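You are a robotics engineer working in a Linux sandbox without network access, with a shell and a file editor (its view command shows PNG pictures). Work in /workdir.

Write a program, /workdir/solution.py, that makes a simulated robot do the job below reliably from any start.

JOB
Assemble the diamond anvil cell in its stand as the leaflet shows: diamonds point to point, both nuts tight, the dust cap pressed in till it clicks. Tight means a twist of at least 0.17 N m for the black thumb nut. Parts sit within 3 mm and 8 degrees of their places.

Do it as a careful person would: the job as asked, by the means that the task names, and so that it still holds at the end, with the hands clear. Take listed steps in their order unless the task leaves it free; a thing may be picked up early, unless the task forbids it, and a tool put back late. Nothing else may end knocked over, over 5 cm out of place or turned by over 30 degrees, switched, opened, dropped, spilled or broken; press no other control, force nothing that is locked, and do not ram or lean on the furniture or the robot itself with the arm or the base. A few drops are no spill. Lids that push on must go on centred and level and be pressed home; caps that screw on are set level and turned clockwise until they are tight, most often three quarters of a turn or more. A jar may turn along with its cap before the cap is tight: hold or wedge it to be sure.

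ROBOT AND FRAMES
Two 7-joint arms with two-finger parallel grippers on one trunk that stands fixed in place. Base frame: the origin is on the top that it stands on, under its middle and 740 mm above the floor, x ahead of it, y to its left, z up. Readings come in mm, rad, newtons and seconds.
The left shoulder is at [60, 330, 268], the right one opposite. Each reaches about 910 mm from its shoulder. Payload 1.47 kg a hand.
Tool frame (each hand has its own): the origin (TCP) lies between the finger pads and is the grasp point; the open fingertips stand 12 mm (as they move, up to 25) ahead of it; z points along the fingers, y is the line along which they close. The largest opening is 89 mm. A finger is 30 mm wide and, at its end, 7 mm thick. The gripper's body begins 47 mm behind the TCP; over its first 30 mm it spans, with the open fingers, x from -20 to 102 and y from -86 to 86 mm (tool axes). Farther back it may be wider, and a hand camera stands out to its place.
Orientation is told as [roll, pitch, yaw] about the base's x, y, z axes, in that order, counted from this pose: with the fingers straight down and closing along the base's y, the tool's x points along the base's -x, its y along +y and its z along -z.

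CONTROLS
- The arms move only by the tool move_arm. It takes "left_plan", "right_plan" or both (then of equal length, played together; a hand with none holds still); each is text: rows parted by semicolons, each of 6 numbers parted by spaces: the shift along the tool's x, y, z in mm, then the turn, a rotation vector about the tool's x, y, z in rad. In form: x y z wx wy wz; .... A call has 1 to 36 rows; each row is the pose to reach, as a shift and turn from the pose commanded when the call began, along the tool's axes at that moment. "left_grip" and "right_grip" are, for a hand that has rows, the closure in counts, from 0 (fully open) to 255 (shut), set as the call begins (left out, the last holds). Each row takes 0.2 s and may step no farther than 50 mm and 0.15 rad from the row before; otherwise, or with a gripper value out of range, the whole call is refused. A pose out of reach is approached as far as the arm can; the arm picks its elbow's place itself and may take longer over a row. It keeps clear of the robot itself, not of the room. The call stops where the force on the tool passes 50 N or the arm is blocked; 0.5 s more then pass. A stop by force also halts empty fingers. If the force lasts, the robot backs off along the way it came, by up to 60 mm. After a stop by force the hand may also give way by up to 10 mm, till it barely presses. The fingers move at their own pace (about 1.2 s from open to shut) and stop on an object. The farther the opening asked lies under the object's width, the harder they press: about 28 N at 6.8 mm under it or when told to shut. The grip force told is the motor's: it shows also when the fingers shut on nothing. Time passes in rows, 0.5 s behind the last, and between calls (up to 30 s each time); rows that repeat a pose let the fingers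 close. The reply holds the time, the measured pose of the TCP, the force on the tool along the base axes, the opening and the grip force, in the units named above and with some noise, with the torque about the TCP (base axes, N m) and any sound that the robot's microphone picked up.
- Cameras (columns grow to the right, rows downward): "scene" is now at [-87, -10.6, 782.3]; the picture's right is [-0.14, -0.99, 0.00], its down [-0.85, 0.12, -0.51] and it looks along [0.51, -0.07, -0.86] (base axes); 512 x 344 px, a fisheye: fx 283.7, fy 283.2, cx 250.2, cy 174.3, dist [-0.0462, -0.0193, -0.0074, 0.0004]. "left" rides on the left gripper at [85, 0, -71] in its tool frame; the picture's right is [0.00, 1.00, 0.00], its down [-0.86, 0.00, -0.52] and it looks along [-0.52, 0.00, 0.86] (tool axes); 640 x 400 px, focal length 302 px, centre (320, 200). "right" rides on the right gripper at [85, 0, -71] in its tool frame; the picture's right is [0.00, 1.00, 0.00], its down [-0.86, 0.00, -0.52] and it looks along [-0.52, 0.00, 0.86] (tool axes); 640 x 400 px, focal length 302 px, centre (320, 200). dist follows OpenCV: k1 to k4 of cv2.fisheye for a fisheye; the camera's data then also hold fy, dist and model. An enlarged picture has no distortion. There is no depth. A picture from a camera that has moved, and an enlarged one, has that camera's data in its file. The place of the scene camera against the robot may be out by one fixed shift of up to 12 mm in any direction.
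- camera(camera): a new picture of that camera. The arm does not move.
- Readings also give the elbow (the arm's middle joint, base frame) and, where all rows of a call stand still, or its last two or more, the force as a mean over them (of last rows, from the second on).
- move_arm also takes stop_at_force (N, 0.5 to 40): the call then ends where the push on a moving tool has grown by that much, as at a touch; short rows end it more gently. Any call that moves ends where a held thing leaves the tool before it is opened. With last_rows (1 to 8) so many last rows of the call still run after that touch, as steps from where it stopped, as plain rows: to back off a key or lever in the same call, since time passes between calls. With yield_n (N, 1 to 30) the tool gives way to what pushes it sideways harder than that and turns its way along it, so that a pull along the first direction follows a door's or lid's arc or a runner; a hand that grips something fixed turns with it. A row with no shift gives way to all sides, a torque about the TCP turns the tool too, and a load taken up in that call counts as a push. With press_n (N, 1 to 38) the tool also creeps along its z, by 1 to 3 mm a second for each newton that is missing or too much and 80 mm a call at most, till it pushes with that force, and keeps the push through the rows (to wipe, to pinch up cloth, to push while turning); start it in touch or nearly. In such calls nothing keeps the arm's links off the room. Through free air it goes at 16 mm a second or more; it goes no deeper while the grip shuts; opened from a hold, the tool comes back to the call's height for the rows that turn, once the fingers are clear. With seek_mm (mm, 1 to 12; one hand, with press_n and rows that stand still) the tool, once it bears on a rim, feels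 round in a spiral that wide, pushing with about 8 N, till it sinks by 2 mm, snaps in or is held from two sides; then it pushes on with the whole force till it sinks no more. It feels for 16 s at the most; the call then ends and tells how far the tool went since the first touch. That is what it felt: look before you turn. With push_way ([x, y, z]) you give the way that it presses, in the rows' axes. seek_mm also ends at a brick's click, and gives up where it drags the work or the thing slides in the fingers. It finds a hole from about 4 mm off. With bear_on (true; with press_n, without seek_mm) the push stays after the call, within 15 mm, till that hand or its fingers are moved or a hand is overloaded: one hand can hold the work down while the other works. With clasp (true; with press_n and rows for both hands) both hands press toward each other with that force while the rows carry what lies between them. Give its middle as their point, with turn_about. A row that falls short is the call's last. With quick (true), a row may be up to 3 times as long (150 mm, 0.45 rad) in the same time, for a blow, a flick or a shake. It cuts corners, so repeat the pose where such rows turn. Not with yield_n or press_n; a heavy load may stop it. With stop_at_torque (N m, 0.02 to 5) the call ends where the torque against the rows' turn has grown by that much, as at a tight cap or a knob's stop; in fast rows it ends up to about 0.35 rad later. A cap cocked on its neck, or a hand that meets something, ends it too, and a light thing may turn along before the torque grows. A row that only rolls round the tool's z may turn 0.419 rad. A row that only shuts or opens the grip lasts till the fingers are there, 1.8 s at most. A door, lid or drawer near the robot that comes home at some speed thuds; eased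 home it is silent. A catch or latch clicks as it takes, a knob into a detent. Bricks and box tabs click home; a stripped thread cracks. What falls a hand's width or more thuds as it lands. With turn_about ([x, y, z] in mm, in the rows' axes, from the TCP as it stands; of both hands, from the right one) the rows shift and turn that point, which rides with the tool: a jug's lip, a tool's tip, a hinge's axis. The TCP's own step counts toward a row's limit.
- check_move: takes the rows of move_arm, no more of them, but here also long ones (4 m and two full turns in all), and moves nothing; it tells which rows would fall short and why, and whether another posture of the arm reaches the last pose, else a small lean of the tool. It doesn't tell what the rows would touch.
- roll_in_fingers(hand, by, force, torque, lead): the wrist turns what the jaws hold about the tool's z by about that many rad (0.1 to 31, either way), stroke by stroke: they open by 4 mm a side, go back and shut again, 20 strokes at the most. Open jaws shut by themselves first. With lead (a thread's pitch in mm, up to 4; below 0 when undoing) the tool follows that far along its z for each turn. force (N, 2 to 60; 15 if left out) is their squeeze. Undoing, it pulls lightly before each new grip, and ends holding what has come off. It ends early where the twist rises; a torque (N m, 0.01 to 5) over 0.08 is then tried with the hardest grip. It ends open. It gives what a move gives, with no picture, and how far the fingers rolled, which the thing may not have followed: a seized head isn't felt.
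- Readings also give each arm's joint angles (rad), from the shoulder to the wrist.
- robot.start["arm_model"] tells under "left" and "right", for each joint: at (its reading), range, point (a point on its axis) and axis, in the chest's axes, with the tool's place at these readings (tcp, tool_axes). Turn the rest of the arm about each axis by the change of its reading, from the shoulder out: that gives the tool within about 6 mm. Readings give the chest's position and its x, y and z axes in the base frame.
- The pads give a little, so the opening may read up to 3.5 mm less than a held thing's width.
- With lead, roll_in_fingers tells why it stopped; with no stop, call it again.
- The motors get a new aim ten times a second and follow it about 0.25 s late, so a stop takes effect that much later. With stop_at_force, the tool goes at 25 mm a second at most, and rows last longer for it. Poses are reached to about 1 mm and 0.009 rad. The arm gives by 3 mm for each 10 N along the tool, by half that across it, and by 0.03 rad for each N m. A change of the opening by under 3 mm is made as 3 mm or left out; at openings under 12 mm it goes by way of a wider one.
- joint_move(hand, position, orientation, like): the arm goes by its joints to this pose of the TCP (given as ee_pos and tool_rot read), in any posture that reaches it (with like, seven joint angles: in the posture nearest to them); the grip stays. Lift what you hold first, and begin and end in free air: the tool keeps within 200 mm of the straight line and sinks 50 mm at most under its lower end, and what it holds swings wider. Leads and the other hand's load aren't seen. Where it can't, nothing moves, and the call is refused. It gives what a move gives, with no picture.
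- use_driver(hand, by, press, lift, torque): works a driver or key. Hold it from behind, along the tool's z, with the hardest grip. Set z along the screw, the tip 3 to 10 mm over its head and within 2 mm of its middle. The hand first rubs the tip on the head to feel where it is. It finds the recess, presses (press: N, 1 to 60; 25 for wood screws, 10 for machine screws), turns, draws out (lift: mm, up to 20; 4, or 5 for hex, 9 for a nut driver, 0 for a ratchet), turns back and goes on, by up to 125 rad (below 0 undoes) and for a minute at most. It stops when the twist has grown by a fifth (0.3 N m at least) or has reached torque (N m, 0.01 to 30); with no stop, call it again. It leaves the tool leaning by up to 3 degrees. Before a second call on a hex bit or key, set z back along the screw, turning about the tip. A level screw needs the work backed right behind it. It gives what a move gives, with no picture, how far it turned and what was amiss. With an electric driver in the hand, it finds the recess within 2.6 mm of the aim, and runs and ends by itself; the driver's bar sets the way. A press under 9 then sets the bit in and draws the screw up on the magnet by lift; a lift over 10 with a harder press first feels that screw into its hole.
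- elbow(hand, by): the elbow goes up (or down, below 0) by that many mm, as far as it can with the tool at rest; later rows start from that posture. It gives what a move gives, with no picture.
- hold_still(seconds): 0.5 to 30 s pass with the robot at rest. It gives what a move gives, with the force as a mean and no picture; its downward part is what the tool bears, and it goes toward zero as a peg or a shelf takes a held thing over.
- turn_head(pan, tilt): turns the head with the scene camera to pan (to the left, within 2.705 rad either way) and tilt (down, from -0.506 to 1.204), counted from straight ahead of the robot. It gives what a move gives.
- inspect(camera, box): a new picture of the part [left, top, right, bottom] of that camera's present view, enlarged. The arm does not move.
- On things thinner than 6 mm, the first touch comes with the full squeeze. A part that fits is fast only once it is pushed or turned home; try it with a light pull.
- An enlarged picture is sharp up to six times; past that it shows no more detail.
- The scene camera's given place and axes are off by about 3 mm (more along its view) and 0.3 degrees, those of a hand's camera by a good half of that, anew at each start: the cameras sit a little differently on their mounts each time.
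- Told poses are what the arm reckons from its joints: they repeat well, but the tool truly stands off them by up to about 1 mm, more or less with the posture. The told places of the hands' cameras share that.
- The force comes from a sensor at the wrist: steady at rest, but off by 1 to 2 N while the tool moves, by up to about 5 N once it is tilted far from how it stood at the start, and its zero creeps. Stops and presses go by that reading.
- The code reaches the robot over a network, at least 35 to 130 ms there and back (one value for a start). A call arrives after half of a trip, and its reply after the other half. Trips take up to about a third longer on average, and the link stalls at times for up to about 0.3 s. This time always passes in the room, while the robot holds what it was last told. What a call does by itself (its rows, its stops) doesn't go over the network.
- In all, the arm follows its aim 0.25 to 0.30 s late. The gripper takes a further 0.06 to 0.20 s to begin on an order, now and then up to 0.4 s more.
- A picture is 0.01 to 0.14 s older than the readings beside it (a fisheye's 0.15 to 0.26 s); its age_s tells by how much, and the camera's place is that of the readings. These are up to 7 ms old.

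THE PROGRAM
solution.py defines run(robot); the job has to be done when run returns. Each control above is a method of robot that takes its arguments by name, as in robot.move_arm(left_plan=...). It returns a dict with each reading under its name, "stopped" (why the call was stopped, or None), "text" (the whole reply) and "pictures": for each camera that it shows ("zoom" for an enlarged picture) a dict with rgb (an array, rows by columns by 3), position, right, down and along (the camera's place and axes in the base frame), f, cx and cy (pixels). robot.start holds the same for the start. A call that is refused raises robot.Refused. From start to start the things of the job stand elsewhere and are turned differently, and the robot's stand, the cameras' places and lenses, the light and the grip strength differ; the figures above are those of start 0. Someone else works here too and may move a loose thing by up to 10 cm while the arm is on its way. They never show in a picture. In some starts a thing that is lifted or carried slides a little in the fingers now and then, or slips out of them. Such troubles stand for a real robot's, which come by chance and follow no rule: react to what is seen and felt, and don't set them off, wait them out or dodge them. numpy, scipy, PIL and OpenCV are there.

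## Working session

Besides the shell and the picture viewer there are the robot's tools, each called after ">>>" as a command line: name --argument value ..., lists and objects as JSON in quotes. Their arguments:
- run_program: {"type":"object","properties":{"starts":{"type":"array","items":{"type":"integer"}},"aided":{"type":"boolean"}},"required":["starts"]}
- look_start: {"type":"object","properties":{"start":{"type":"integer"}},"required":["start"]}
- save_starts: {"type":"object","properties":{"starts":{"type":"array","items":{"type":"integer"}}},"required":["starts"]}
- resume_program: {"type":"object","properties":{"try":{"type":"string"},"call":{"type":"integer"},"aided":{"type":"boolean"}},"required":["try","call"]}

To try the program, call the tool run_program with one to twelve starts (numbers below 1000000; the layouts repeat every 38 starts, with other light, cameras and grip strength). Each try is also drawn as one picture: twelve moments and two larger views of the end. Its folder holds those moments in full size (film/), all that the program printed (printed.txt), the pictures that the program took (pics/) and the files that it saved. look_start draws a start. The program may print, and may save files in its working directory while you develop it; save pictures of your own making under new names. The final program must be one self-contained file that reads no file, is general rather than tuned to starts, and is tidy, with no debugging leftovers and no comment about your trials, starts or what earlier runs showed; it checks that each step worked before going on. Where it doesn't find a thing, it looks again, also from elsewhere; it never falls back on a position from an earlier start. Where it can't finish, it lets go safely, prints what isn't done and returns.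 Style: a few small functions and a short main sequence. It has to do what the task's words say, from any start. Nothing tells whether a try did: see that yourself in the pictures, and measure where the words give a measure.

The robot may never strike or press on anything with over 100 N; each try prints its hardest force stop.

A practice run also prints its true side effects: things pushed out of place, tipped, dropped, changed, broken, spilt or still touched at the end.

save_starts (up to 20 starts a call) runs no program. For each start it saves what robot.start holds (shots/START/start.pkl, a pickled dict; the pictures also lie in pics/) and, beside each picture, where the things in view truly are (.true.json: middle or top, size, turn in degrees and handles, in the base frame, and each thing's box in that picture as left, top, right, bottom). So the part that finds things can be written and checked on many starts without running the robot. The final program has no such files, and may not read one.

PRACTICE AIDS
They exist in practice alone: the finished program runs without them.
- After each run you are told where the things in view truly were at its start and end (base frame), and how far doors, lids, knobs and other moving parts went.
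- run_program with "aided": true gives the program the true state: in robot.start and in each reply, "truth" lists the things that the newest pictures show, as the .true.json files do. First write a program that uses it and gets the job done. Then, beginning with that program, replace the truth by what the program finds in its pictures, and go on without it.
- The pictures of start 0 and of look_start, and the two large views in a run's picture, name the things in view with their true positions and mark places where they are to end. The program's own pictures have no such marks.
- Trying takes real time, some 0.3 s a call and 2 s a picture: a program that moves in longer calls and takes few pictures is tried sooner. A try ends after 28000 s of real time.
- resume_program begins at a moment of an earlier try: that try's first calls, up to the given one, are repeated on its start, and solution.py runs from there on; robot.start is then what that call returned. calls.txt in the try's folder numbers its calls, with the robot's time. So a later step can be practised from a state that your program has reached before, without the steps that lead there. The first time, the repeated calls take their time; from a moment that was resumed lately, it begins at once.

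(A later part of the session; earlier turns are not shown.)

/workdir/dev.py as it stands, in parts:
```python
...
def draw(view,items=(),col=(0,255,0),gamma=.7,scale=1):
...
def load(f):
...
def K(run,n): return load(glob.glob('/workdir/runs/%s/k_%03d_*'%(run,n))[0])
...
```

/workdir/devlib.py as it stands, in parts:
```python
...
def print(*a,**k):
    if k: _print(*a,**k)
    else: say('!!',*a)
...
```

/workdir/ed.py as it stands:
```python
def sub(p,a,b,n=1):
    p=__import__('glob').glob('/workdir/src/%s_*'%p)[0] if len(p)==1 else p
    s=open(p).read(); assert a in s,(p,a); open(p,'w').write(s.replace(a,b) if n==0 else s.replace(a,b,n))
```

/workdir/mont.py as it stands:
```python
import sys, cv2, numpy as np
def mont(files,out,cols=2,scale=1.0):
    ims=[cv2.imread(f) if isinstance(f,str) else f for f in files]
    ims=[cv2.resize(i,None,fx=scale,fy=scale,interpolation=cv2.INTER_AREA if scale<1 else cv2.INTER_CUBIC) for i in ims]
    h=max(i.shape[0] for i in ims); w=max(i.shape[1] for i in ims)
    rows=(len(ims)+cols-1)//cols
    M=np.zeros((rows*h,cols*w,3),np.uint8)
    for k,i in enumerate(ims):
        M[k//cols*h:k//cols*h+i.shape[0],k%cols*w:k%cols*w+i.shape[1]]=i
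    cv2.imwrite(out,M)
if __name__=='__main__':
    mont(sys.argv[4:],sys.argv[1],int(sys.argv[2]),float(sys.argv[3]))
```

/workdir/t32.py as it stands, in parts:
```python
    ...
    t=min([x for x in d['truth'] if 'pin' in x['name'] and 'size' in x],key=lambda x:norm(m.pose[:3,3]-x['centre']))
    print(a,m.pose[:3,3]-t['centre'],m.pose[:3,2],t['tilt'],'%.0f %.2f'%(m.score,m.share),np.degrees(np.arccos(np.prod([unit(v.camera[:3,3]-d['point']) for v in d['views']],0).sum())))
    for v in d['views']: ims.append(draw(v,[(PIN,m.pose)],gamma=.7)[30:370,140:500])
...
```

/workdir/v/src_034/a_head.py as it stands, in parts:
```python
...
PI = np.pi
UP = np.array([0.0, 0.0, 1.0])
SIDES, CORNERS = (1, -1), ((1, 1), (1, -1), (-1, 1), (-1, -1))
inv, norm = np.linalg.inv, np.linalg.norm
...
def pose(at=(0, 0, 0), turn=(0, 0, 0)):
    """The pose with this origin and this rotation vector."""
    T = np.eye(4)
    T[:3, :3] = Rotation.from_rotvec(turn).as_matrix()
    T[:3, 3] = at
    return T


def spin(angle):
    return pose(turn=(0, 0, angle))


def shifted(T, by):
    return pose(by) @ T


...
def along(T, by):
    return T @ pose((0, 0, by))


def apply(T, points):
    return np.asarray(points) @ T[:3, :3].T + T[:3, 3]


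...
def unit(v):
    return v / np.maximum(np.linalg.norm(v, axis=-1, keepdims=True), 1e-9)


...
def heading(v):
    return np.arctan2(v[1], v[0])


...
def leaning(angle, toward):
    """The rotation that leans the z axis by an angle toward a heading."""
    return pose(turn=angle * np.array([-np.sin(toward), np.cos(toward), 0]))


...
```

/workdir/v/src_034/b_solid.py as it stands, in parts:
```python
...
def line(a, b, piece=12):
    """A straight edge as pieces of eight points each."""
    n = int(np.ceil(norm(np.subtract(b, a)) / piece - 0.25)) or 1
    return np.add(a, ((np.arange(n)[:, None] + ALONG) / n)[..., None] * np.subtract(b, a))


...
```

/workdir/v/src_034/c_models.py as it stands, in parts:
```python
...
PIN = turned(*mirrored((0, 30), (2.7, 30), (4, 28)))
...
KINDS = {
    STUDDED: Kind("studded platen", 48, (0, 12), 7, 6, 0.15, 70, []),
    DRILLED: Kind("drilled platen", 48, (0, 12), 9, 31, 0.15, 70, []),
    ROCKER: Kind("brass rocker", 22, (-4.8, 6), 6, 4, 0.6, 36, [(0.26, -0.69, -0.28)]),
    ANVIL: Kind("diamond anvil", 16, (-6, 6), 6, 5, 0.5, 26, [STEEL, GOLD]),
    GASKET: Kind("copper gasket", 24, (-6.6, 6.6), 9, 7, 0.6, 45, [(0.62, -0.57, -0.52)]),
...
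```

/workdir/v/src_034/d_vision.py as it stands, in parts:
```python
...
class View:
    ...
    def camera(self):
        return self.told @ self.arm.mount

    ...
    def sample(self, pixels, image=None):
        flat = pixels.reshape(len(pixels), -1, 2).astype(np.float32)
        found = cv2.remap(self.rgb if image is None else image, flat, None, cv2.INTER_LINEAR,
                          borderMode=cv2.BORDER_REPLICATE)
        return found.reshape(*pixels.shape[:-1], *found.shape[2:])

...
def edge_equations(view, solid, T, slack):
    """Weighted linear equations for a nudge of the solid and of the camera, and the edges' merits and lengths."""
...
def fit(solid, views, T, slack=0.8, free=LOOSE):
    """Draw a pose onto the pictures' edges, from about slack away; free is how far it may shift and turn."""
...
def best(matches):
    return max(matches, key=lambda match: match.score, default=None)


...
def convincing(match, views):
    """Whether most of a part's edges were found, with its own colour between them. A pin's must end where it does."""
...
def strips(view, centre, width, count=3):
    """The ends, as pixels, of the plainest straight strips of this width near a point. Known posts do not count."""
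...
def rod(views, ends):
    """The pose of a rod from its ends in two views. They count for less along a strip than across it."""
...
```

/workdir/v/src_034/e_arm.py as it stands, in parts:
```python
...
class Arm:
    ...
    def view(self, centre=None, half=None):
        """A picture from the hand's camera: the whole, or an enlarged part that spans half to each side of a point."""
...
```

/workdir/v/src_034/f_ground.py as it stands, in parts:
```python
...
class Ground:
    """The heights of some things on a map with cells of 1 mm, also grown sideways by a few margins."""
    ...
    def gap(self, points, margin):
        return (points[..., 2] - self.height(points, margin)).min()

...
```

View /workdir/v/a.png

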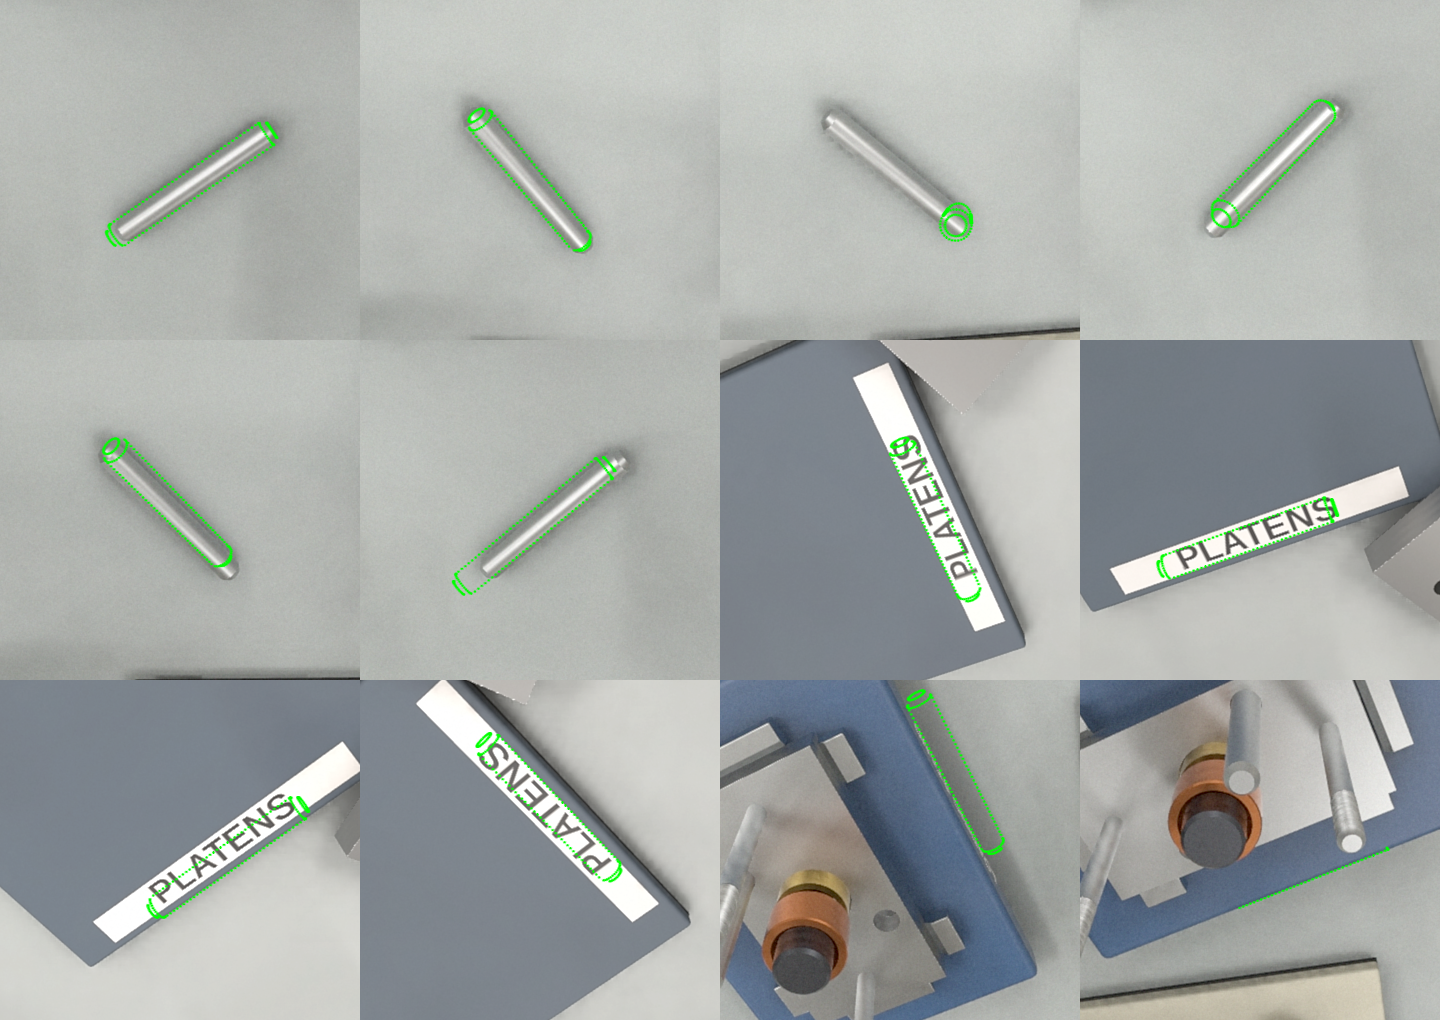

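```bash
cd /workdir && export OMP_NUM_THREADS=1 OPENBLAS_NUM_THREADS=1 && cat t33.py; cat > t35.py <<'E'
from dev import *
ims=[]
for a in sys.argv[1:]:
    r,n=a.split(':'); d=K(r.replace('_','_start'),int(n)); views=d['views']
    t=min([x for x in d['truth'] if 'pin' in x['name'] and 'size' in x],key=lambda x:norm(d['point']-x['centre']))
    print(t)
    ground=Ground(views[0].blockers)
    first, second = (strips(view, d['point'], KINDS[PIN].width) for view in views)
    rough = [fit(PIN, views, rod(views, (a, b[::way])), 1) for a, b, way in product(first, second, SIDES)]
    for m in sorted(rough,key=lambda m:-m.score)[:4]: print('  rough',m.pose[:3,3]-t['centre'],m.pose[:3,2],'%.0f %.2f'%(m.score,m.share))
    ms=[fit(PIN,views,pose(t['centre'])@leaning(PI/2,h),0.6) for h in np.arange(0,PI,0.02)]
    m=best(ms); print('  true',m.pose[:3,3]-t['centre'],m.pose[:3,2],'%.0f %.2f'%(m.score,m.share),convincing(m,views))
    for v,st in zip(views,(first,second)):
        im=draw(v,[],gamma=1,scale=2)
        ims.append(im[200:600,440:840].copy())
        im=draw(v,[(PIN,m.pose)],gamma=1,scale=2)
        for s in st: cv2.line(im,tuple((s[0]*2).astype(int)),tuple((s[1]*2).astype(int)),(0,0,255),1)
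        ims.append(im[200:600,440:840])
mont(ims,'v/a.png',4,1)
E
python3 t35.py 034_18:53 034_18:56 034_18:75
```

```text
from dev import *
from multiprocessing import Pool
S=pickle.load(open('pinset.pkl','rb'))
pos=[s for s in S if s[1] and s[1]['tilt']<170]
pos=[s for i,s in enumerate(pos) if '032_start13' not in s[0] or i%2]
neg=[s for s in S if not s[1] and not s[2] and not s[3]][::int(sys.argv[1])] if int(sys.argv[1]) else []
def one(s):
    f,t,_,_=s; d=load(f); t0=time.process_time()
    if t and '032_start13' in f: d['point']=np.array(t['centre'])+(5,-4,0)
    m=find_pin(d['views'],d['point']); ok=convincing(m,d['views'])
    ts=[x for x in d['truth'] if 'pin' in x['name'] and 'size' in x]
    err=min([norm(m.pose[:3,3]-x['centre']) for x in ts],default=99)
    b=best(fit(PIN, d['views'], along(m.pose, 30 * s), 0.15, [1e-3] * 6) for s in SIDES)
    return f.split('/')[1][:3]+'_'+f.split('/')[1][9:]+':'+f.split('/')[2][2:5],t and apart(t['centre'],d['point']),err,m.score,m.share,b.score,ok,time.process_time()-t0
with Pool(2) as p: R=p.map(one,pos+neg,1)
o=[]
for r in R:
    if r[1] is not None and not (r[6] and r[2]<2.4) or r[6] and r[2]>3: o.append('%s d%.0f e%.0f %.0f/%.2f/%.0f%s'%(r[0],r[1] or -1,*r[2:6],'' if r[6] else 'x'))
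print(' | '.join(o))
print('good',sum(r[6] and r[2]<3 for r in R if r[1]),'missed',sum(not r[6] and r[2]<3 for r in R if r[1]),'false',sum(r[6] and r[2]>=3 for r in R),'of',len(pos),len(neg),'time',np.mean([r[7] for r in R]))
{'name': 'guide pin', 'centre': [191.0, -167.0, 4.0], 'size': [8.0, 8.0, 60.0], 'yaw': -134.0, 'tilt': 90, 'foot_top_z': [-1.0, 10.0]}
  rough [ -3.63  -1.87 -12.21] [-0.66  0.74  0.16] 38 0.51
  rough [ -1.42 -17.51 -41.66] [-0.46  0.03 -0.89] 21 0.48
  rough [ -1.04 -17.72 -41.49] [ 0.44 -0.01  0.9 ] 13 0.43
  rough [-19.98  -9.49 -50.05] [0.22 0.37 0.9 ] 12 0.43
  true [0.51 0.46 0.79] [-0.71  0.7  -0.  ] 104 0.77 True
{'name': 'guide pin', 'centre': [191.0, -167.0, 4.0], 'size': [8.0, 8.0, 60.0], 'yaw': -134.0, 'tilt': 90, 'foot_top_z': [-1.0, 10.0]}
  rough [ -5.53   0.06 -14.51] [ 0.6  -0.74 -0.31] 33 0.49
  rough [-13.28 -18.32 -57.7 ] [0.41 0.1  0.91] 25 0.53
  rough [-12.14 -18.94 -56.99] [0.41 0.09 0.91] 17 0.47
  rough [ -9.25  -3.22 -27.22] [0.24 0.27 0.93] 8 0.40
  true [ 0.12  0.29 -0.  ] [-0.71  0.7   0.  ] 63 0.61 False
{'name': 'guide pin', 'centre': [191.0, -167.0, 4.0], 'size': [8.0, 8.0, 60.0], 'yaw': -134.0, 'tilt': 90, 'foot_top_z': [-1.0, 10.0]}
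  rough [-3.01 -1.17 -8.48] [ 0.63 -0.74 -0.24] 42 0.53
  rough [-28.41  -5.96 -62.69] [0.12 0.42 0.9 ] 16 0.46
  rough [ -4.36 -21.85 -52.38] [0.44 0.03 0.9 ] 16 0.46
  rough [ -3.6  -22.46 -52.72] [0.42 0.04 0.91] 16 0.45
  true [0.27 0.42 0.5 ] [-0.71  0.7   0.  ] 106 0.78 True
```

View /workdir/v/a.png

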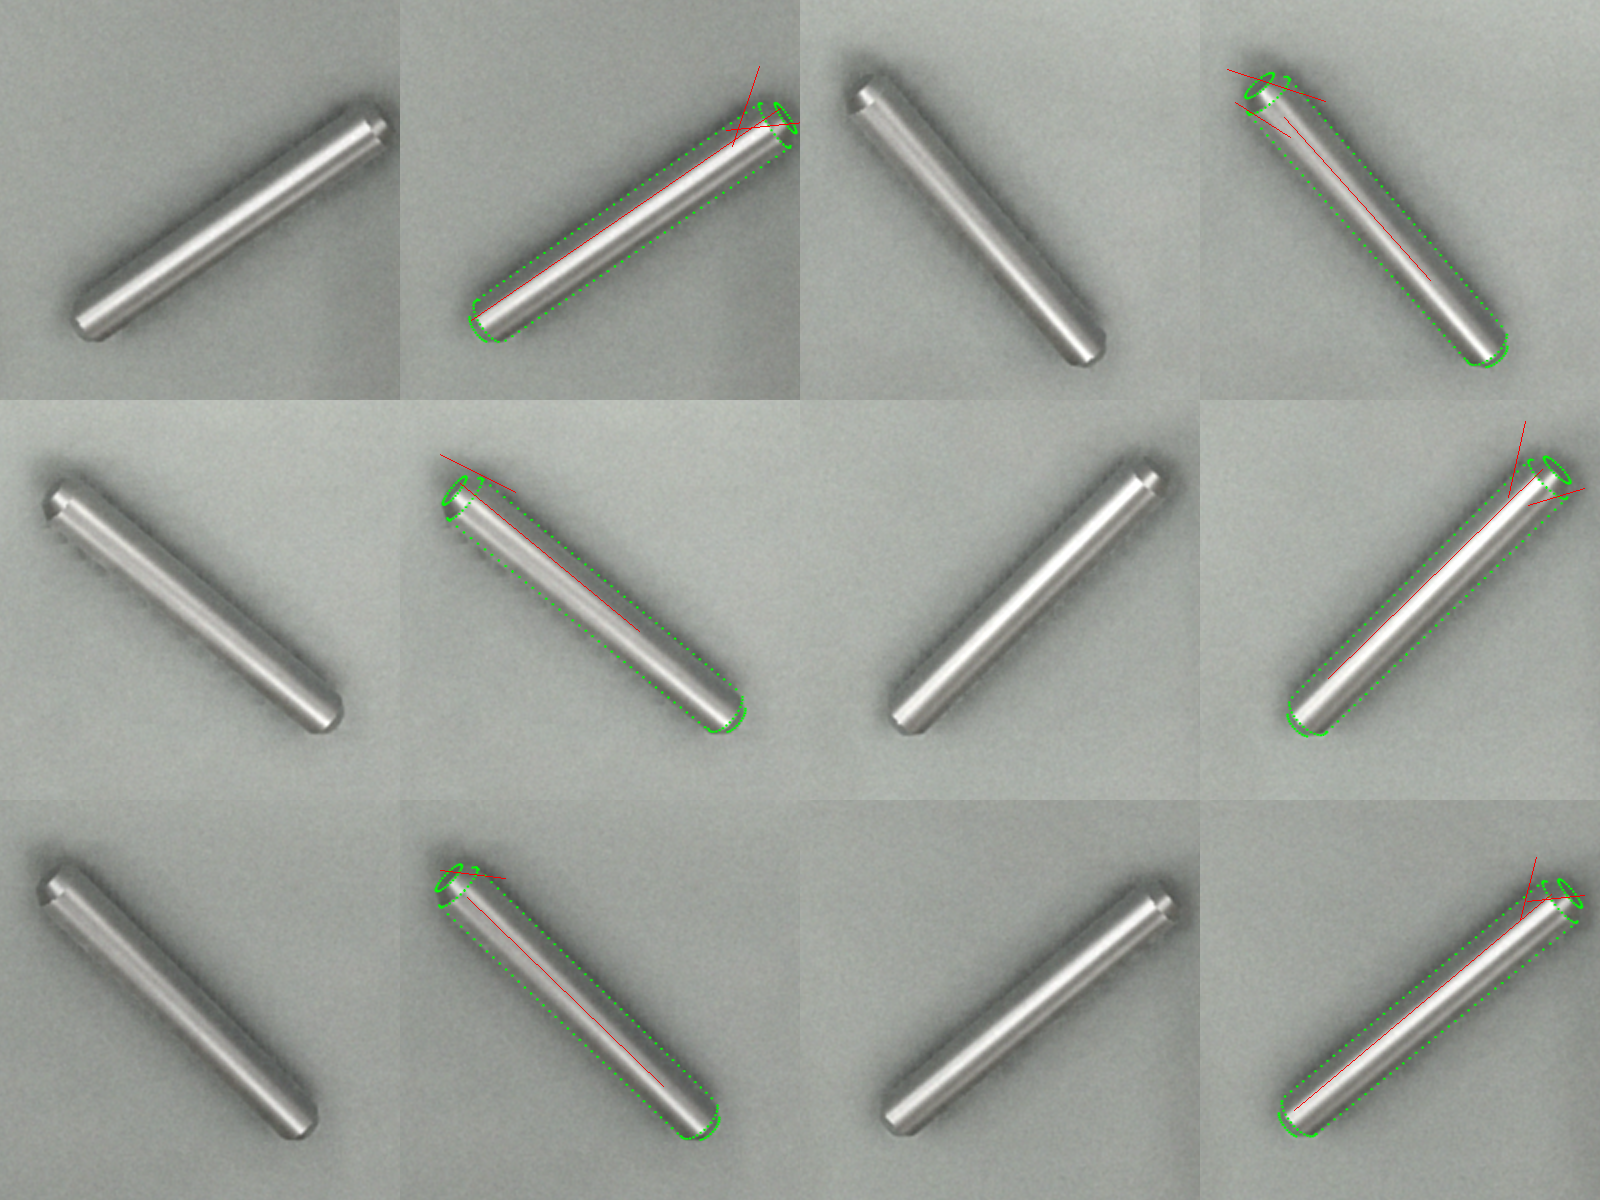

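```bash
cd /workdir && grep -l pinset *.py; cat $(grep -l "pinset.pkl','wb'" *.py) 2>/dev/null; cat ed.py; cat devlib.py
```

```text
t31.py
t33.py
from dev import *
import re
out=[]
for d in sorted(glob.glob('runs/02[578]_*')+glob.glob('runs/03[02]_*')):
    try: L=open(d+'/log.txt').read()
    except: continue
    for m in re.finditer(r'examine k(\d+) .*\| (PIN.*)',L):
        f=glob.glob(d+'/k_%03d_*'%int(m[1]))
        if not f: continue
        k=pickle.load(open(f[0],'rb'))
        ts=[t for t in k['truth'] if 'pin' in t['name'] and 'size' in t and t['tilt']>25 and apart(t['centre'],k['point'])<48]
        up=[t for t in k['truth'] if 'pin' in t['name'] and 'size' in t and t['tilt']<=25 and apart(t['centre'],k['point'])<12]
        out.append((f[0],ts[0] if ts else None,bool(up),k['found'] is not None))
pickle.dump(out,open('pinset.pkl','wb'))
from collections import Counter,defaultdict
G=defaultdict(list)
for f,t,up,found in out:
    if t: G[f.split('/')[1],tuple(np.round(t['centre']).astype(int).tolist()),t['tilt']].append('%s%s'%(f.split('/')[2][2:5],'+' if found else ''))
for k,v in G.items(): print(k,' '.join(v))
print(Counter((t is not None,up,found) for f,t,up,found in out)); print([t for f,t,_,_ in out if t][-1])
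def sub(p,a,b,n=1):
    p=__import__('glob').glob('/workdir/src/%s_*'%p)[0] if len(p)==1 else p
    s=open(p).read(); assert a in s,(p,a); open(p,'w').write(s.replace(a,b) if n==0 else s.replace(a,b,n))

import pickle,time,sys,traceback
np.set_printoptions(precision=1, suppress=True, linewidth=170)
LOG=[]; OUT=open('log.txt','w'); SPY=None; T0=time.time()
import builtins
def say(*a): builtins.print(*a,file=OUT,flush=True)
_print=print
def print(*a,**k):
    if k: _print(*a,**k)
    else: say('!!',*a)
def extras(r): return {k:v for k,v in r.items() if v is not None and v!='row 1' and 'joints allow' not in k and not k.startswith(('left_','right_','truth','pict','text','chest','head','stopped in','stops so far','hardest')) and k!='t'}
class Spy:
    def __init__(s,robot): s.robot=robot; s.start=robot.start; s.Refused=robot.Refused; s.truth=robot.start.get('truth',[]); s.n=0; s.t=0
    def __getattr__(s,k):
        f=getattr(s.robot,k)
        def g(**kw):
            r=f(**kw); s.n+=1; s.last=r; s.t=r.get('t',s.t)
            if r.get('pictures'): s.truth=r.get('truth',s.truth)
            o={a:b for a,b in kw.items() if 'plan' not in a and 'grip' not in a and a!='push_way'}
            if k=='check_move':
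                if 'fall short' in r['text']: say('      no:',r['text'][:140].replace('\n',' '))
            elif k not in('camera','inspect','elbow') and (extras(r) or o):
                h=kw.get('hand') or ('left' if 'left_plan' in kw else 'right'); e=extras(r)
                if 'changed by as much' in e.get('stopped',''): e['stopped']='touch'
                say('      #%d'%s.n,k,o,r[h+'_ee_pos'],'F',r[h+'_force'],'w',r[h+'_gripper_width'],e)
            return r
        return g
def keep(tag,views,**kw):
    LOG.append(tag); pickle.dump(dict(tag=tag,truth=SPY.truth,views=[dict(png=cv2.imencode('.png',v.rgb.astype('u1'))[1],clear=cv2.imencode('.png',v.clear)[1],f=v.f,middle=v.middle,told=v.told,camera=v.camera,white=v.arm.white,blk=pk(v.blockers)) for v in views],**kw),open('k_%03d_%s.pkl'%(len(LOG),tag.replace(' ','_')),'wb'))
    return len(LOG)
def nm(s): return [k for k,v in globals().items() if v is s and k.isupper()][0]
def pk(things): return [(nm(t.solid),t.pose) for t in things]
def show(T): return '%s t%.0f h%.0f'%(T[:3,3],np.degrees(tilt(T)),np.degrees(heading(T[:3,2] if .05<tilt(T)<3.1 else T[:3,0])))
def vs_truth(solid,T):
    w=KINDS[solid].name.split()[0 if solid in PLATENS else -1]; c=apply(T,(0,0,38 if solid is STUDDED else 6 if solid is DRILLED else 1 if solid is ANVIL else 0))
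    t=min([t for t in SPY.truth if w in t['name'] and 'size' in t and 'board' not in t['name'] and 'leaflet' not in t['name']],key=lambda t:norm(c-t['centre']),default=None)
    return 'err %s true t%d'%(c-t['centre'],t['tilt']) if t else ''
def around(owner,name):
    def deco(f):
        old=owner[name] if isinstance(owner,dict) else getattr(owner,name)
        new=lambda *a,**k:f(old,*a,**k)
        if isinstance(owner,dict): owner[name]=new
        else: setattr(owner,name,new)
    return deco
G=globals(); SEEN=[]
@around(G,'convincing')
def _(old,m,views):
    r=old(m,views); SEEN.append((m,r,views)); return r
def seen(): return ' '.join('%s:%.0f/%.2f%s'%(nm(m.solid),m.score,m.share,'' if r else 'x') for m,r,_ in SEEN)
@around(G,'examine')
def _(old,bench,solids,point,expected=None):
    SEEN.clear(); r=old(bench,solids,point,expected)
    n=keep('ex',SEEN[0][2],point=point,expected=expected,matches=[(nm(m.solid),m.pose) for m,_,_ in SEEN],found=r and pk([r])[0])
    say('  examine k%d'%n,point,'->',r and '%s %s %s'%(nm(r.solid),show(r.pose),vs_truth(r.solid,r.pose)),'|',seen()); return r
@around(G,'check_hold')
def _(old,bench,arm):
    SEEN.clear(); a=arm.load.pose
    try: return old(bench,arm)
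    finally:
        b=arm.load.pose; n=SEEN and keep('held',SEEN[0][2],hand=arm.pose,before=a,after=b,solid=nm(arm.load.solid),width=arm.opening)
        say('  in hand k%s'%n,b[:3,3]-a[:3,3],np.degrees(rotvec(b@inv(a))),vs_truth(arm.load.solid,arm.pose@b),seen())
@around(G,'follow_stand')
def _(old,bench,views):
    a=bench.stand; n=keep('stand',views,stand=a,done=len(bench.done)); old(bench,views); say('  stand k%d'%n,bench.stand[:3,3]-a[:3,3],'%.2f'%np.degrees(rotvec(bench.stand@inv(a))[2]))
@around(Bench,'look_round')
def _(old,bench):
    v=old(bench); say('look round k%d'%keep('over',v,things=pk(bench.boards+bench.scenery+bench.loose),stand=bench.stand,done=len(bench.done))); return v
@around(G,'calibrate')
def _(old,bench,arm):
    old(bench,arm); say('mount',arm.name,arm.mount[:3,3],rotvec(arm.mount)*1000,show(bench.stand))
@around(Bench,'choose')
def _(old,bench,options,*a):
    t=time.process_time(); o=old(bench,options,*a); who=sys._getframe(2).f_code.co_name
    if who!='look' or o.cost>8:
        d=' hold phi %.0f at %s w%.0f direct %s'%(180-np.degrees(tilt(o.detail[0].pose)),inv(o.detail[0].pose)[:3,3],o.detail[0].width,o.detail[1]) if who=='take_hold' else ''
        say('   ',who,o.arm.name,'cost %.1f'%o.cost,o.pose[:3,3],'lean',np.degrees(lean_and_yaw(o.pose)[0][:2]),'yaw %.0f'%np.degrees(lean_and_yaw(o.pose)[1]),d,'%.0fs'%(time.process_time()-t))
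    return o
@around(G,'attempt')
def _(old,robot,bench,action):
    def act(bench):
        say('== step' if action is not survey else '--',STEPS.index(bench.step) if action is place else action.__name__,nm(bench.step.solid),'call',SPY.n,'t',SPY.t,'real %.0f cpu %.0f'%(time.time()-T0,time.process_time()))
        pickle.dump(dict(boards=pk(bench.boards),scenery=pk(bench.scenery),loose=pk(bench.loose),done=len(bench.done),dones=[STEPS.index(s) for s in bench.done],step=STEPS.index(bench.step),stand=bench.stand,arms=[(a.mount,a.white) for a in bench.arms]),open('state_%04d.pkl'%SPY.n,'wb'))
        return action(bench)
    return old(robot,bench,act)
@around(G,'run')
def _(old,robot):
    global SPY
    SPY=Spy(robot)
    try: old(SPY)
    except Exception: say(traceback.format_exc()); _print('CRASH')
    say('end t',SPY.t,'real %.0f cpu %.0f'%(time.time()-T0,time.process_time()))
```

```bash
cd /workdir && export OMP_NUM_THREADS=1 OPENBLAS_NUM_THREADS=1 && sed -i 's/03\[02\]_/03[024]_/' t31.py && python3 t31.py | tail -14 | cut -c1-200; df -h /workdir | tail -1; time python3 t33.py 0
```

```text
('034_start11', (342, -119, 23), 90) 047+ 049+
('034_start11', (289, -35, 52), 180) 052+ 057 061+ 066+ 070+ 077+ 078+
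('034_start11', (362, -92, 16), 118) 058+ 062+
('034_start11', (178, -69, 4), 90) 067+
('034_start18', (322, -122, 35), 90) 047 048 049 051+ 052+
('034_start18', (191, -167, 4), 90) 053 056 075 090 104 118 132 147
('034_start19', (394, -54, 4), 90) 045 064+ 067+
('034_start19', (319, 39, 4), 90) 070+ 073+
('034_start19', (318, 38, 4), 90) 076+ 079+
('034_start19', (319, 38, 4), 90) 082+ 085+
('034_start19', (150, -80, 4), 90) 089+
('034_start19', (257, -30, 52), 180) 092+
Counter({(False, False, False): 536, (False, True, True): 275, (True, False, False): 88, (False, False, True): 57, (True, False, True): 45, (False, True, False): 8, (True, True, False): 7})
{'name': 'guide pin', 'centre': [257.0, -30.0, 52.0], 'size': [8.0, 8.0, 60.0], 'yaw': -178.0, 'tilt': 180, 'foot_top_z': [22.0, 82.0]}
/dev/vda        252G   10G   72G  13% /
028_2:081 d17 e10 66/0.63/9 | 028_6:027 d2 e2 77/0.69/1 | 030_16:071 d2 e4 34/0.52/6x | 030_16:074 d7 e11 48/0.55/22x | 030_16:105 d1 e3 61/0.65/-3x | 030_7:042 d3 e4 89/0.72/42 | 030_7:067 d3 e5 69/0.64/33 | 030_7:083 d-1 e6 76/0.68/37 | 030_7:097 d3 e3 85/0.71/36 | 032_13:047 d6 e35 15/0.43/5x | 032_13:054 d6 e4 53/0.68/6x | 034_18:047 d25 e28 41/0.52/15x | 034_18:048 d44 e59 13/0.41/11x | 034_18:049 d18 e41 7/0.38/-4x | 034_18:051 d32 e6 65/0.67/12 | 034_18:053 d5 e4 59/0.59/-3x | 034_18:056 d3 e28 24/0.50/-7x | 034_18:075 d4 e9 41/0.52/-9x | 034_18:090 d3 e24 21/0.47/-5x | 034_18:104 d5 e29 14/0.44/-4x | 034_18:118 d3 e26 22/0.49/-1x | 034_18:132 d3 e1 65/0.62/-13x | 034_18:147 d3 e11 3/0.36/-18x | 034_19:045 d-1 e4 39/0.51/-1x
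good 67 missed 2 false 5 of 90 0 time 9.87669732481111
real	7m34.159s
user	14m49.338s
sys	0m1.094s
```

```bash
cd /workdir && export OMP_NUM_THREADS=1 OPENBLAS_NUM_THREADS=1 && python3 - <<'E'
from ed import sub
sub('d','''def strips(view, centre, width, count=3):''','''def straightened(view, ends, width):
    """A strip's ends, as pixels, turned about its middle so that it runs along the shading inside it."""
    def sharpness(half):
        across = np.outer(np.linspace(-0.5, 0.5, 30), width * unit(half[::-1] * (1, -1)))
        shading = np.log(view.sample(middle + np.linspace(-1, 1, 50)[:, None, None] * half + across) + 15)
        return np.abs(np.median(np.diff(ndimage.uniform_filter1d(shading, 7, 0), 2, axis=1), 0)).sum()

    middle = ends.mean(0)
    return middle + np.outer((-1, 1), max((spin(a)[:2, :2] @ (ends[1] - middle) for a in np.arange(-0.15, 0.15, 0.005)), key=sharpness))


def strips(view, centre, width, count=3):''')
sub('d','''    return [found[k][1] for k in np.argsort(-scores)[:count]]''','''    return [straightened(view, found[k][1], width * scale) for k in np.argsort(-scores)[:count]]''')
E
grep -n "def unit" -A3 src/a_head.py; python3 t35.py 034_18:53 034_18:56 034_18:75 034_18:90 034_18:104 034_18:147 | grep -v "^{" | awk 'NR%5==1||NR%5==0'
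```

```text
61:def unit(v):
62-    return v / np.maximum(np.linalg.norm(v, axis=-1, keepdims=True), 1e-9)
63-
64-
  rough [ -3.99  -2.27 -13.53] [-0.6   0.75  0.27] 33 0.49
  true [0.51 0.46 0.79] [-0.71  0.7  -0.  ] 104 0.77 True
  rough [ -5.53   0.14 -14.37] [ 0.6  -0.74 -0.31] 35 0.50
  true [ 0.12  0.29 -0.  ] [-0.71  0.7   0.  ] 63 0.61 False
  rough [-3.28 -1.34 -9.32] [ 0.62 -0.74 -0.26] 33 0.49
  true [0.27 0.42 0.5 ] [-0.71  0.7   0.  ] 106 0.78 True
  rough [ -7.94  -0.65 -15.46] [-0.67  0.73  0.16] 39 0.51
  true [0.24 0.39 0.72] [-0.71  0.7  -0.  ] 84 0.69 True
  rough [ -6.66  -0.66 -18.  ] [ 0.35 -0.68 -0.65] 44 0.56
  true [-0.01  0.19 -0.04] [-0.71  0.7   0.  ] 92 0.73 True
  rough [ -5.65  -0.33 -16.15] [ 0.55 -0.75 -0.37] 35 0.50
  true [ 0.09  0.27 -0.2 ] [-0.71  0.7  -0.  ] 100 0.76 True
```

View /workdir/v/a.png

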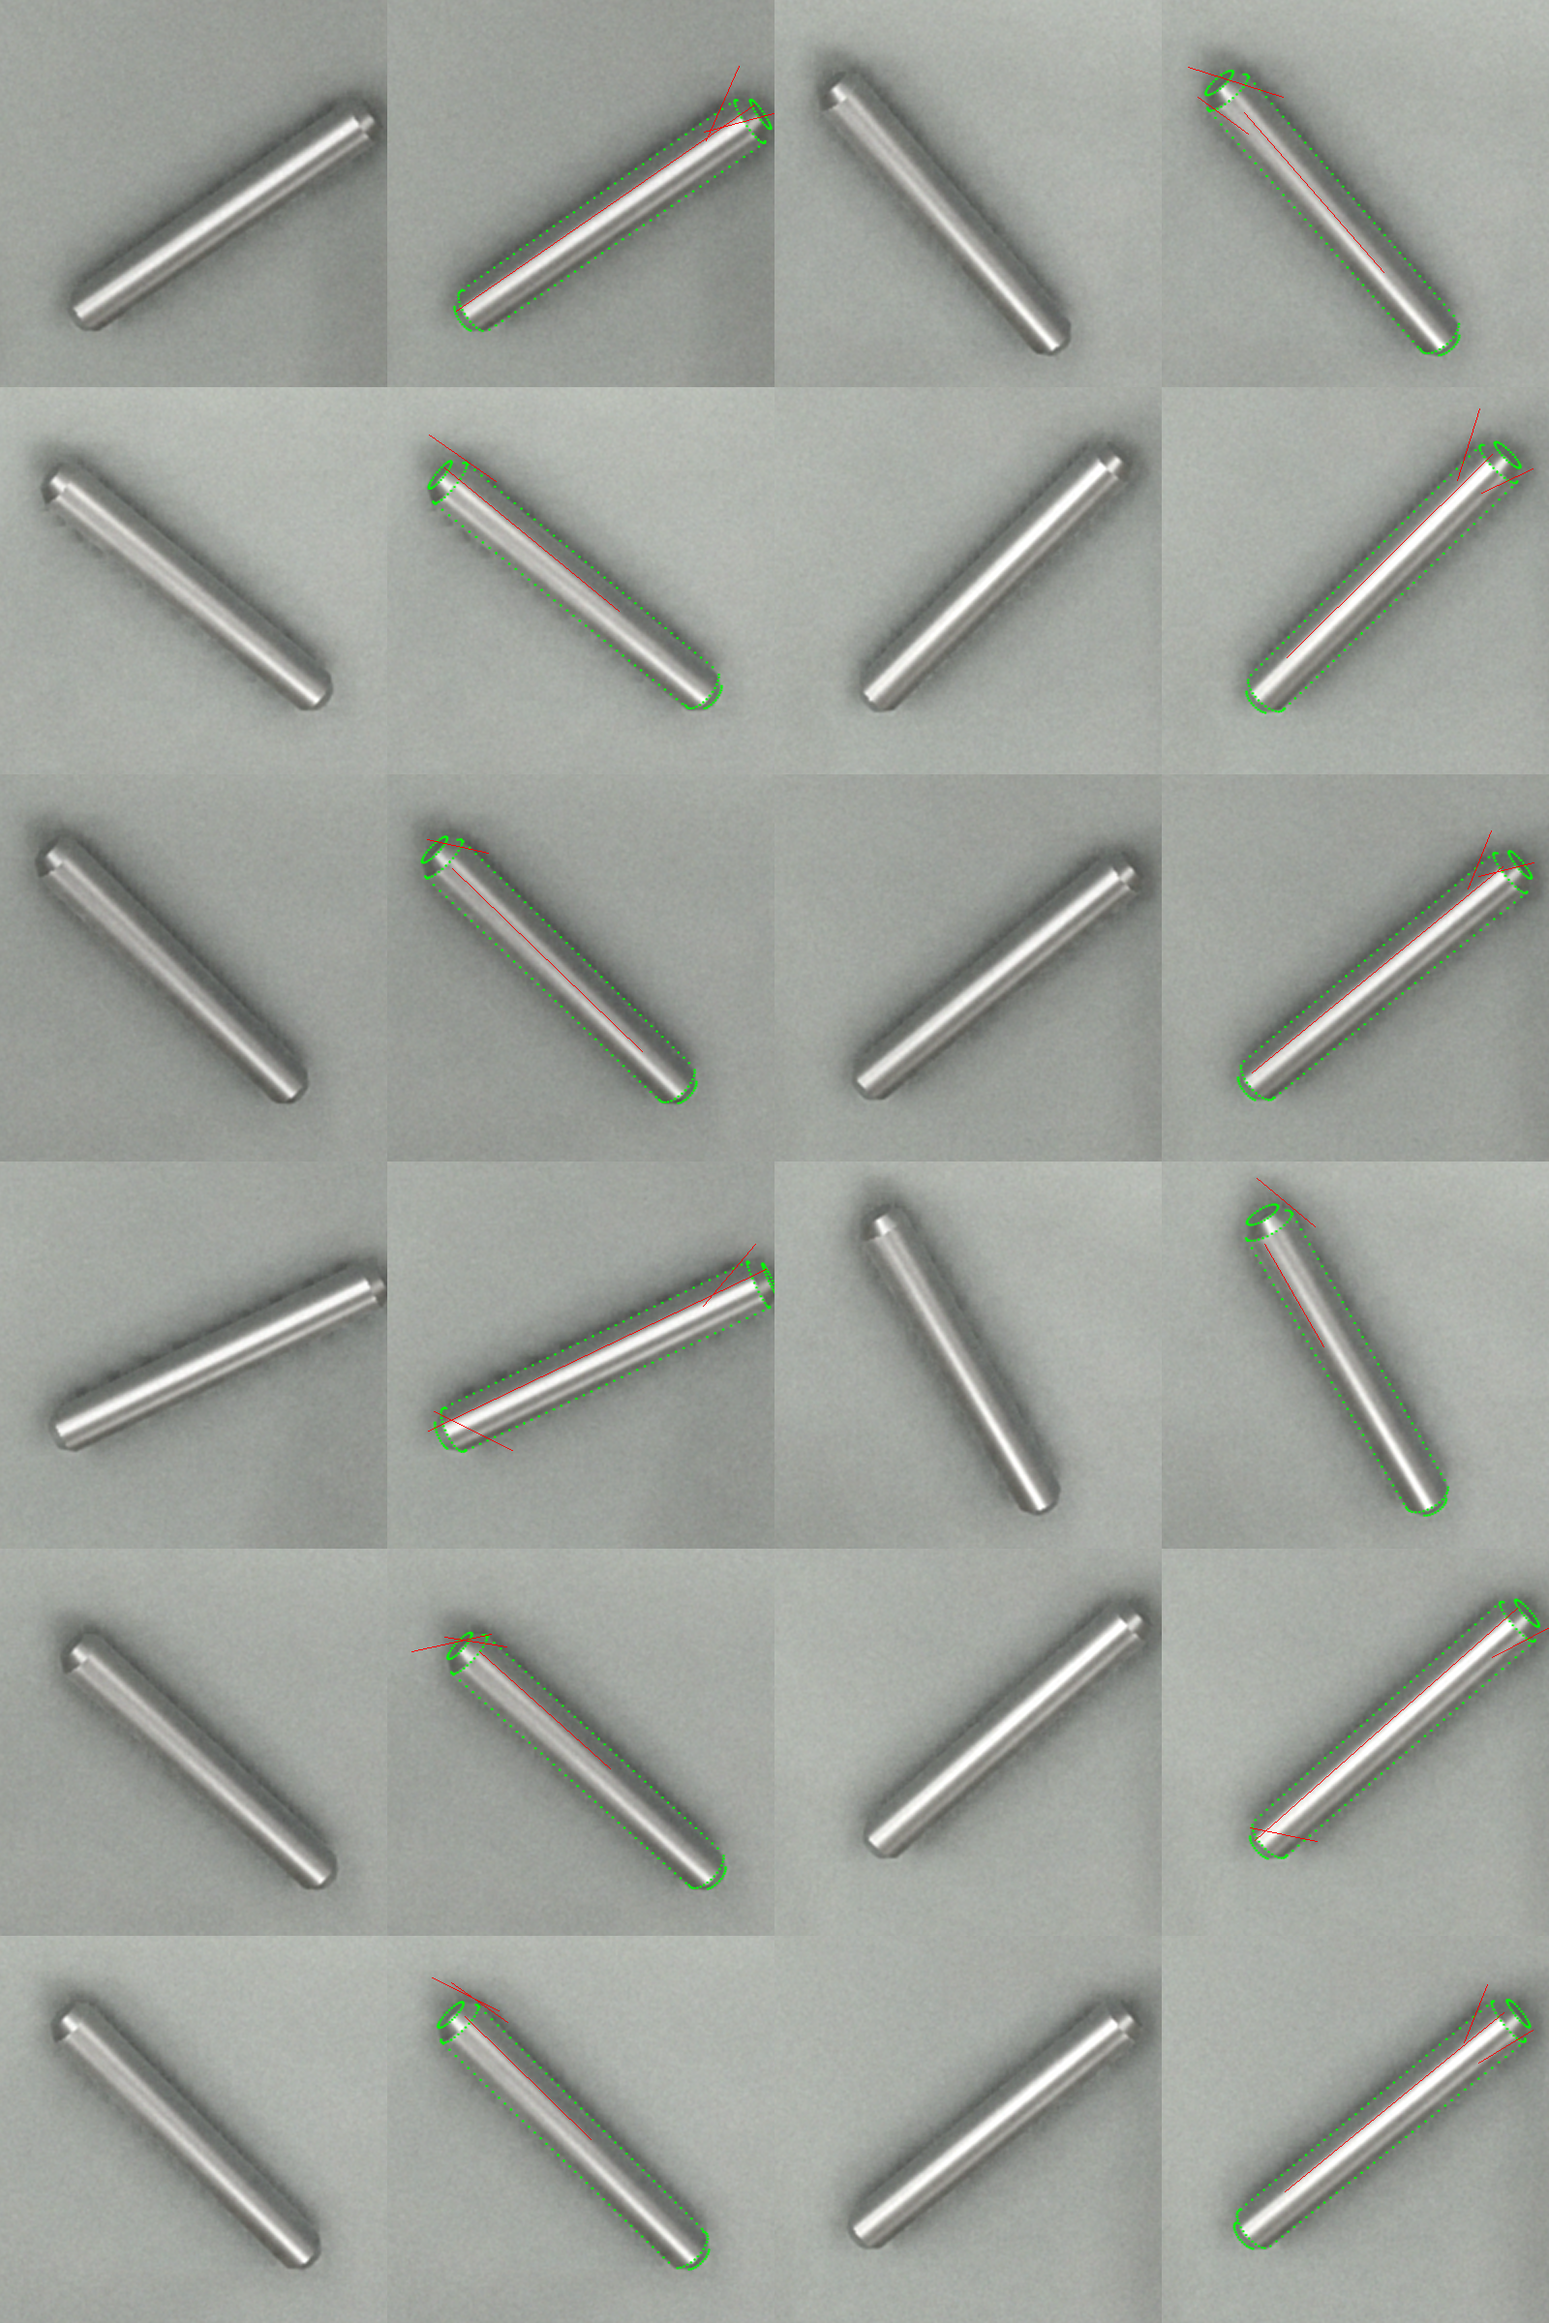

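```bash
cd /workdir && export OMP_NUM_THREADS=1 OPENBLAS_NUM_THREADS=1 && cat > t36.py <<'E'
from dev import *
import dev
from multiprocessing import Pool
S=pickle.load(open('pinset.pkl','rb'))
pos=[s for s in S if s[1] and s[1]['tilt']<170]
pos=[s for i,s in enumerate(pos) if '032_start13' not in s[0] or i%2]
real=dev.straightened
def laid(view,ends,z):
    rays=np.c_[(ends - view.middle) / view.f, (1, 1)] @ view.camera[:3, :3].T
    a,b=view.camera[:3,3]+rays*(z-view.camera[2,3])/rays[:,2:]
    return pose((a+b)/2)@leaning(PI/2,heading(a-b))
def one(s):
    f,t,_,_=s; d=load(f); views=d['views']; centre=d['point']
    if t and '032_start13' in f: centre=np.array(t['centre'])+(5,-4,0)
    ts=[x for x in d['truth'] if 'pin' in x['name'] and 'size' in x]
    ground = Ground(views[0].blockers)
    def aloft(T): return ground.gap(apply(T, np.outer(range(-26, 27, 2), UP)), 0) - 4.2
    def plainness(T): return sum((merit - 0.35) @ lengths for _, merit, lengths in (edge_equations(view, PIN, T, 0.4) for view in views))
    def slid(T):
        aside = unit(np.cross(T[:3, 2], UP))
        poses = [shifted(along(T, a), b * aside) for a, b in product(range(-18, 19, 2), np.arange(-7, 7.1, 0.7))]
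        return sorted((shifted(T, -aloft(T) * UP) for T in poses), key=plainness)[-5:]
    out={}
    for st in 0,1:
        dev.straightened=real if st else (lambda v,e,w:e)
        first, second = (strips(view, centre, KINDS[PIN].width) for view in views)
        rough = [fit(PIN, views, rod(views, (a, b[::way])), 1) for a, b, way in product(first, second, SIDES)]
        guesses = [m.pose for m in sorted(rough, key=lambda m: 2 * abs(aloft(m.pose)) - m.score)[:2]]
        guesses += [pose(T[:3, 3]) @ leaning(PI / 2, heading(T[:3, 2])) for T in guesses]
        guesses += [laid(v,e[0],centre[2]) for v,e in zip(views,(first,second))]
        for k,g in enumerate(guesses):
            m=best(m._replace(score=m.score - 12 * max(0, abs(aloft(m.pose)) - 1.2)) for m in [fit(PIN, views, T, 0.6) for T in slid(g)])
            out[st,k]=(m.score,m.share,convincing(m,views),min([norm(m.pose[:3,3]-x['centre']) for x in ts],default=99),m.pose)
    return f,out
with Pool(2) as p: R=p.map(one,pos,1)
pickle.dump(R,open('t36.pkl','wb'))
E
time python3 t36.py
```

```text
Still running in the background as job /tmp/bash_jobs.1000/26973e68aa38 (pid 8539).
```

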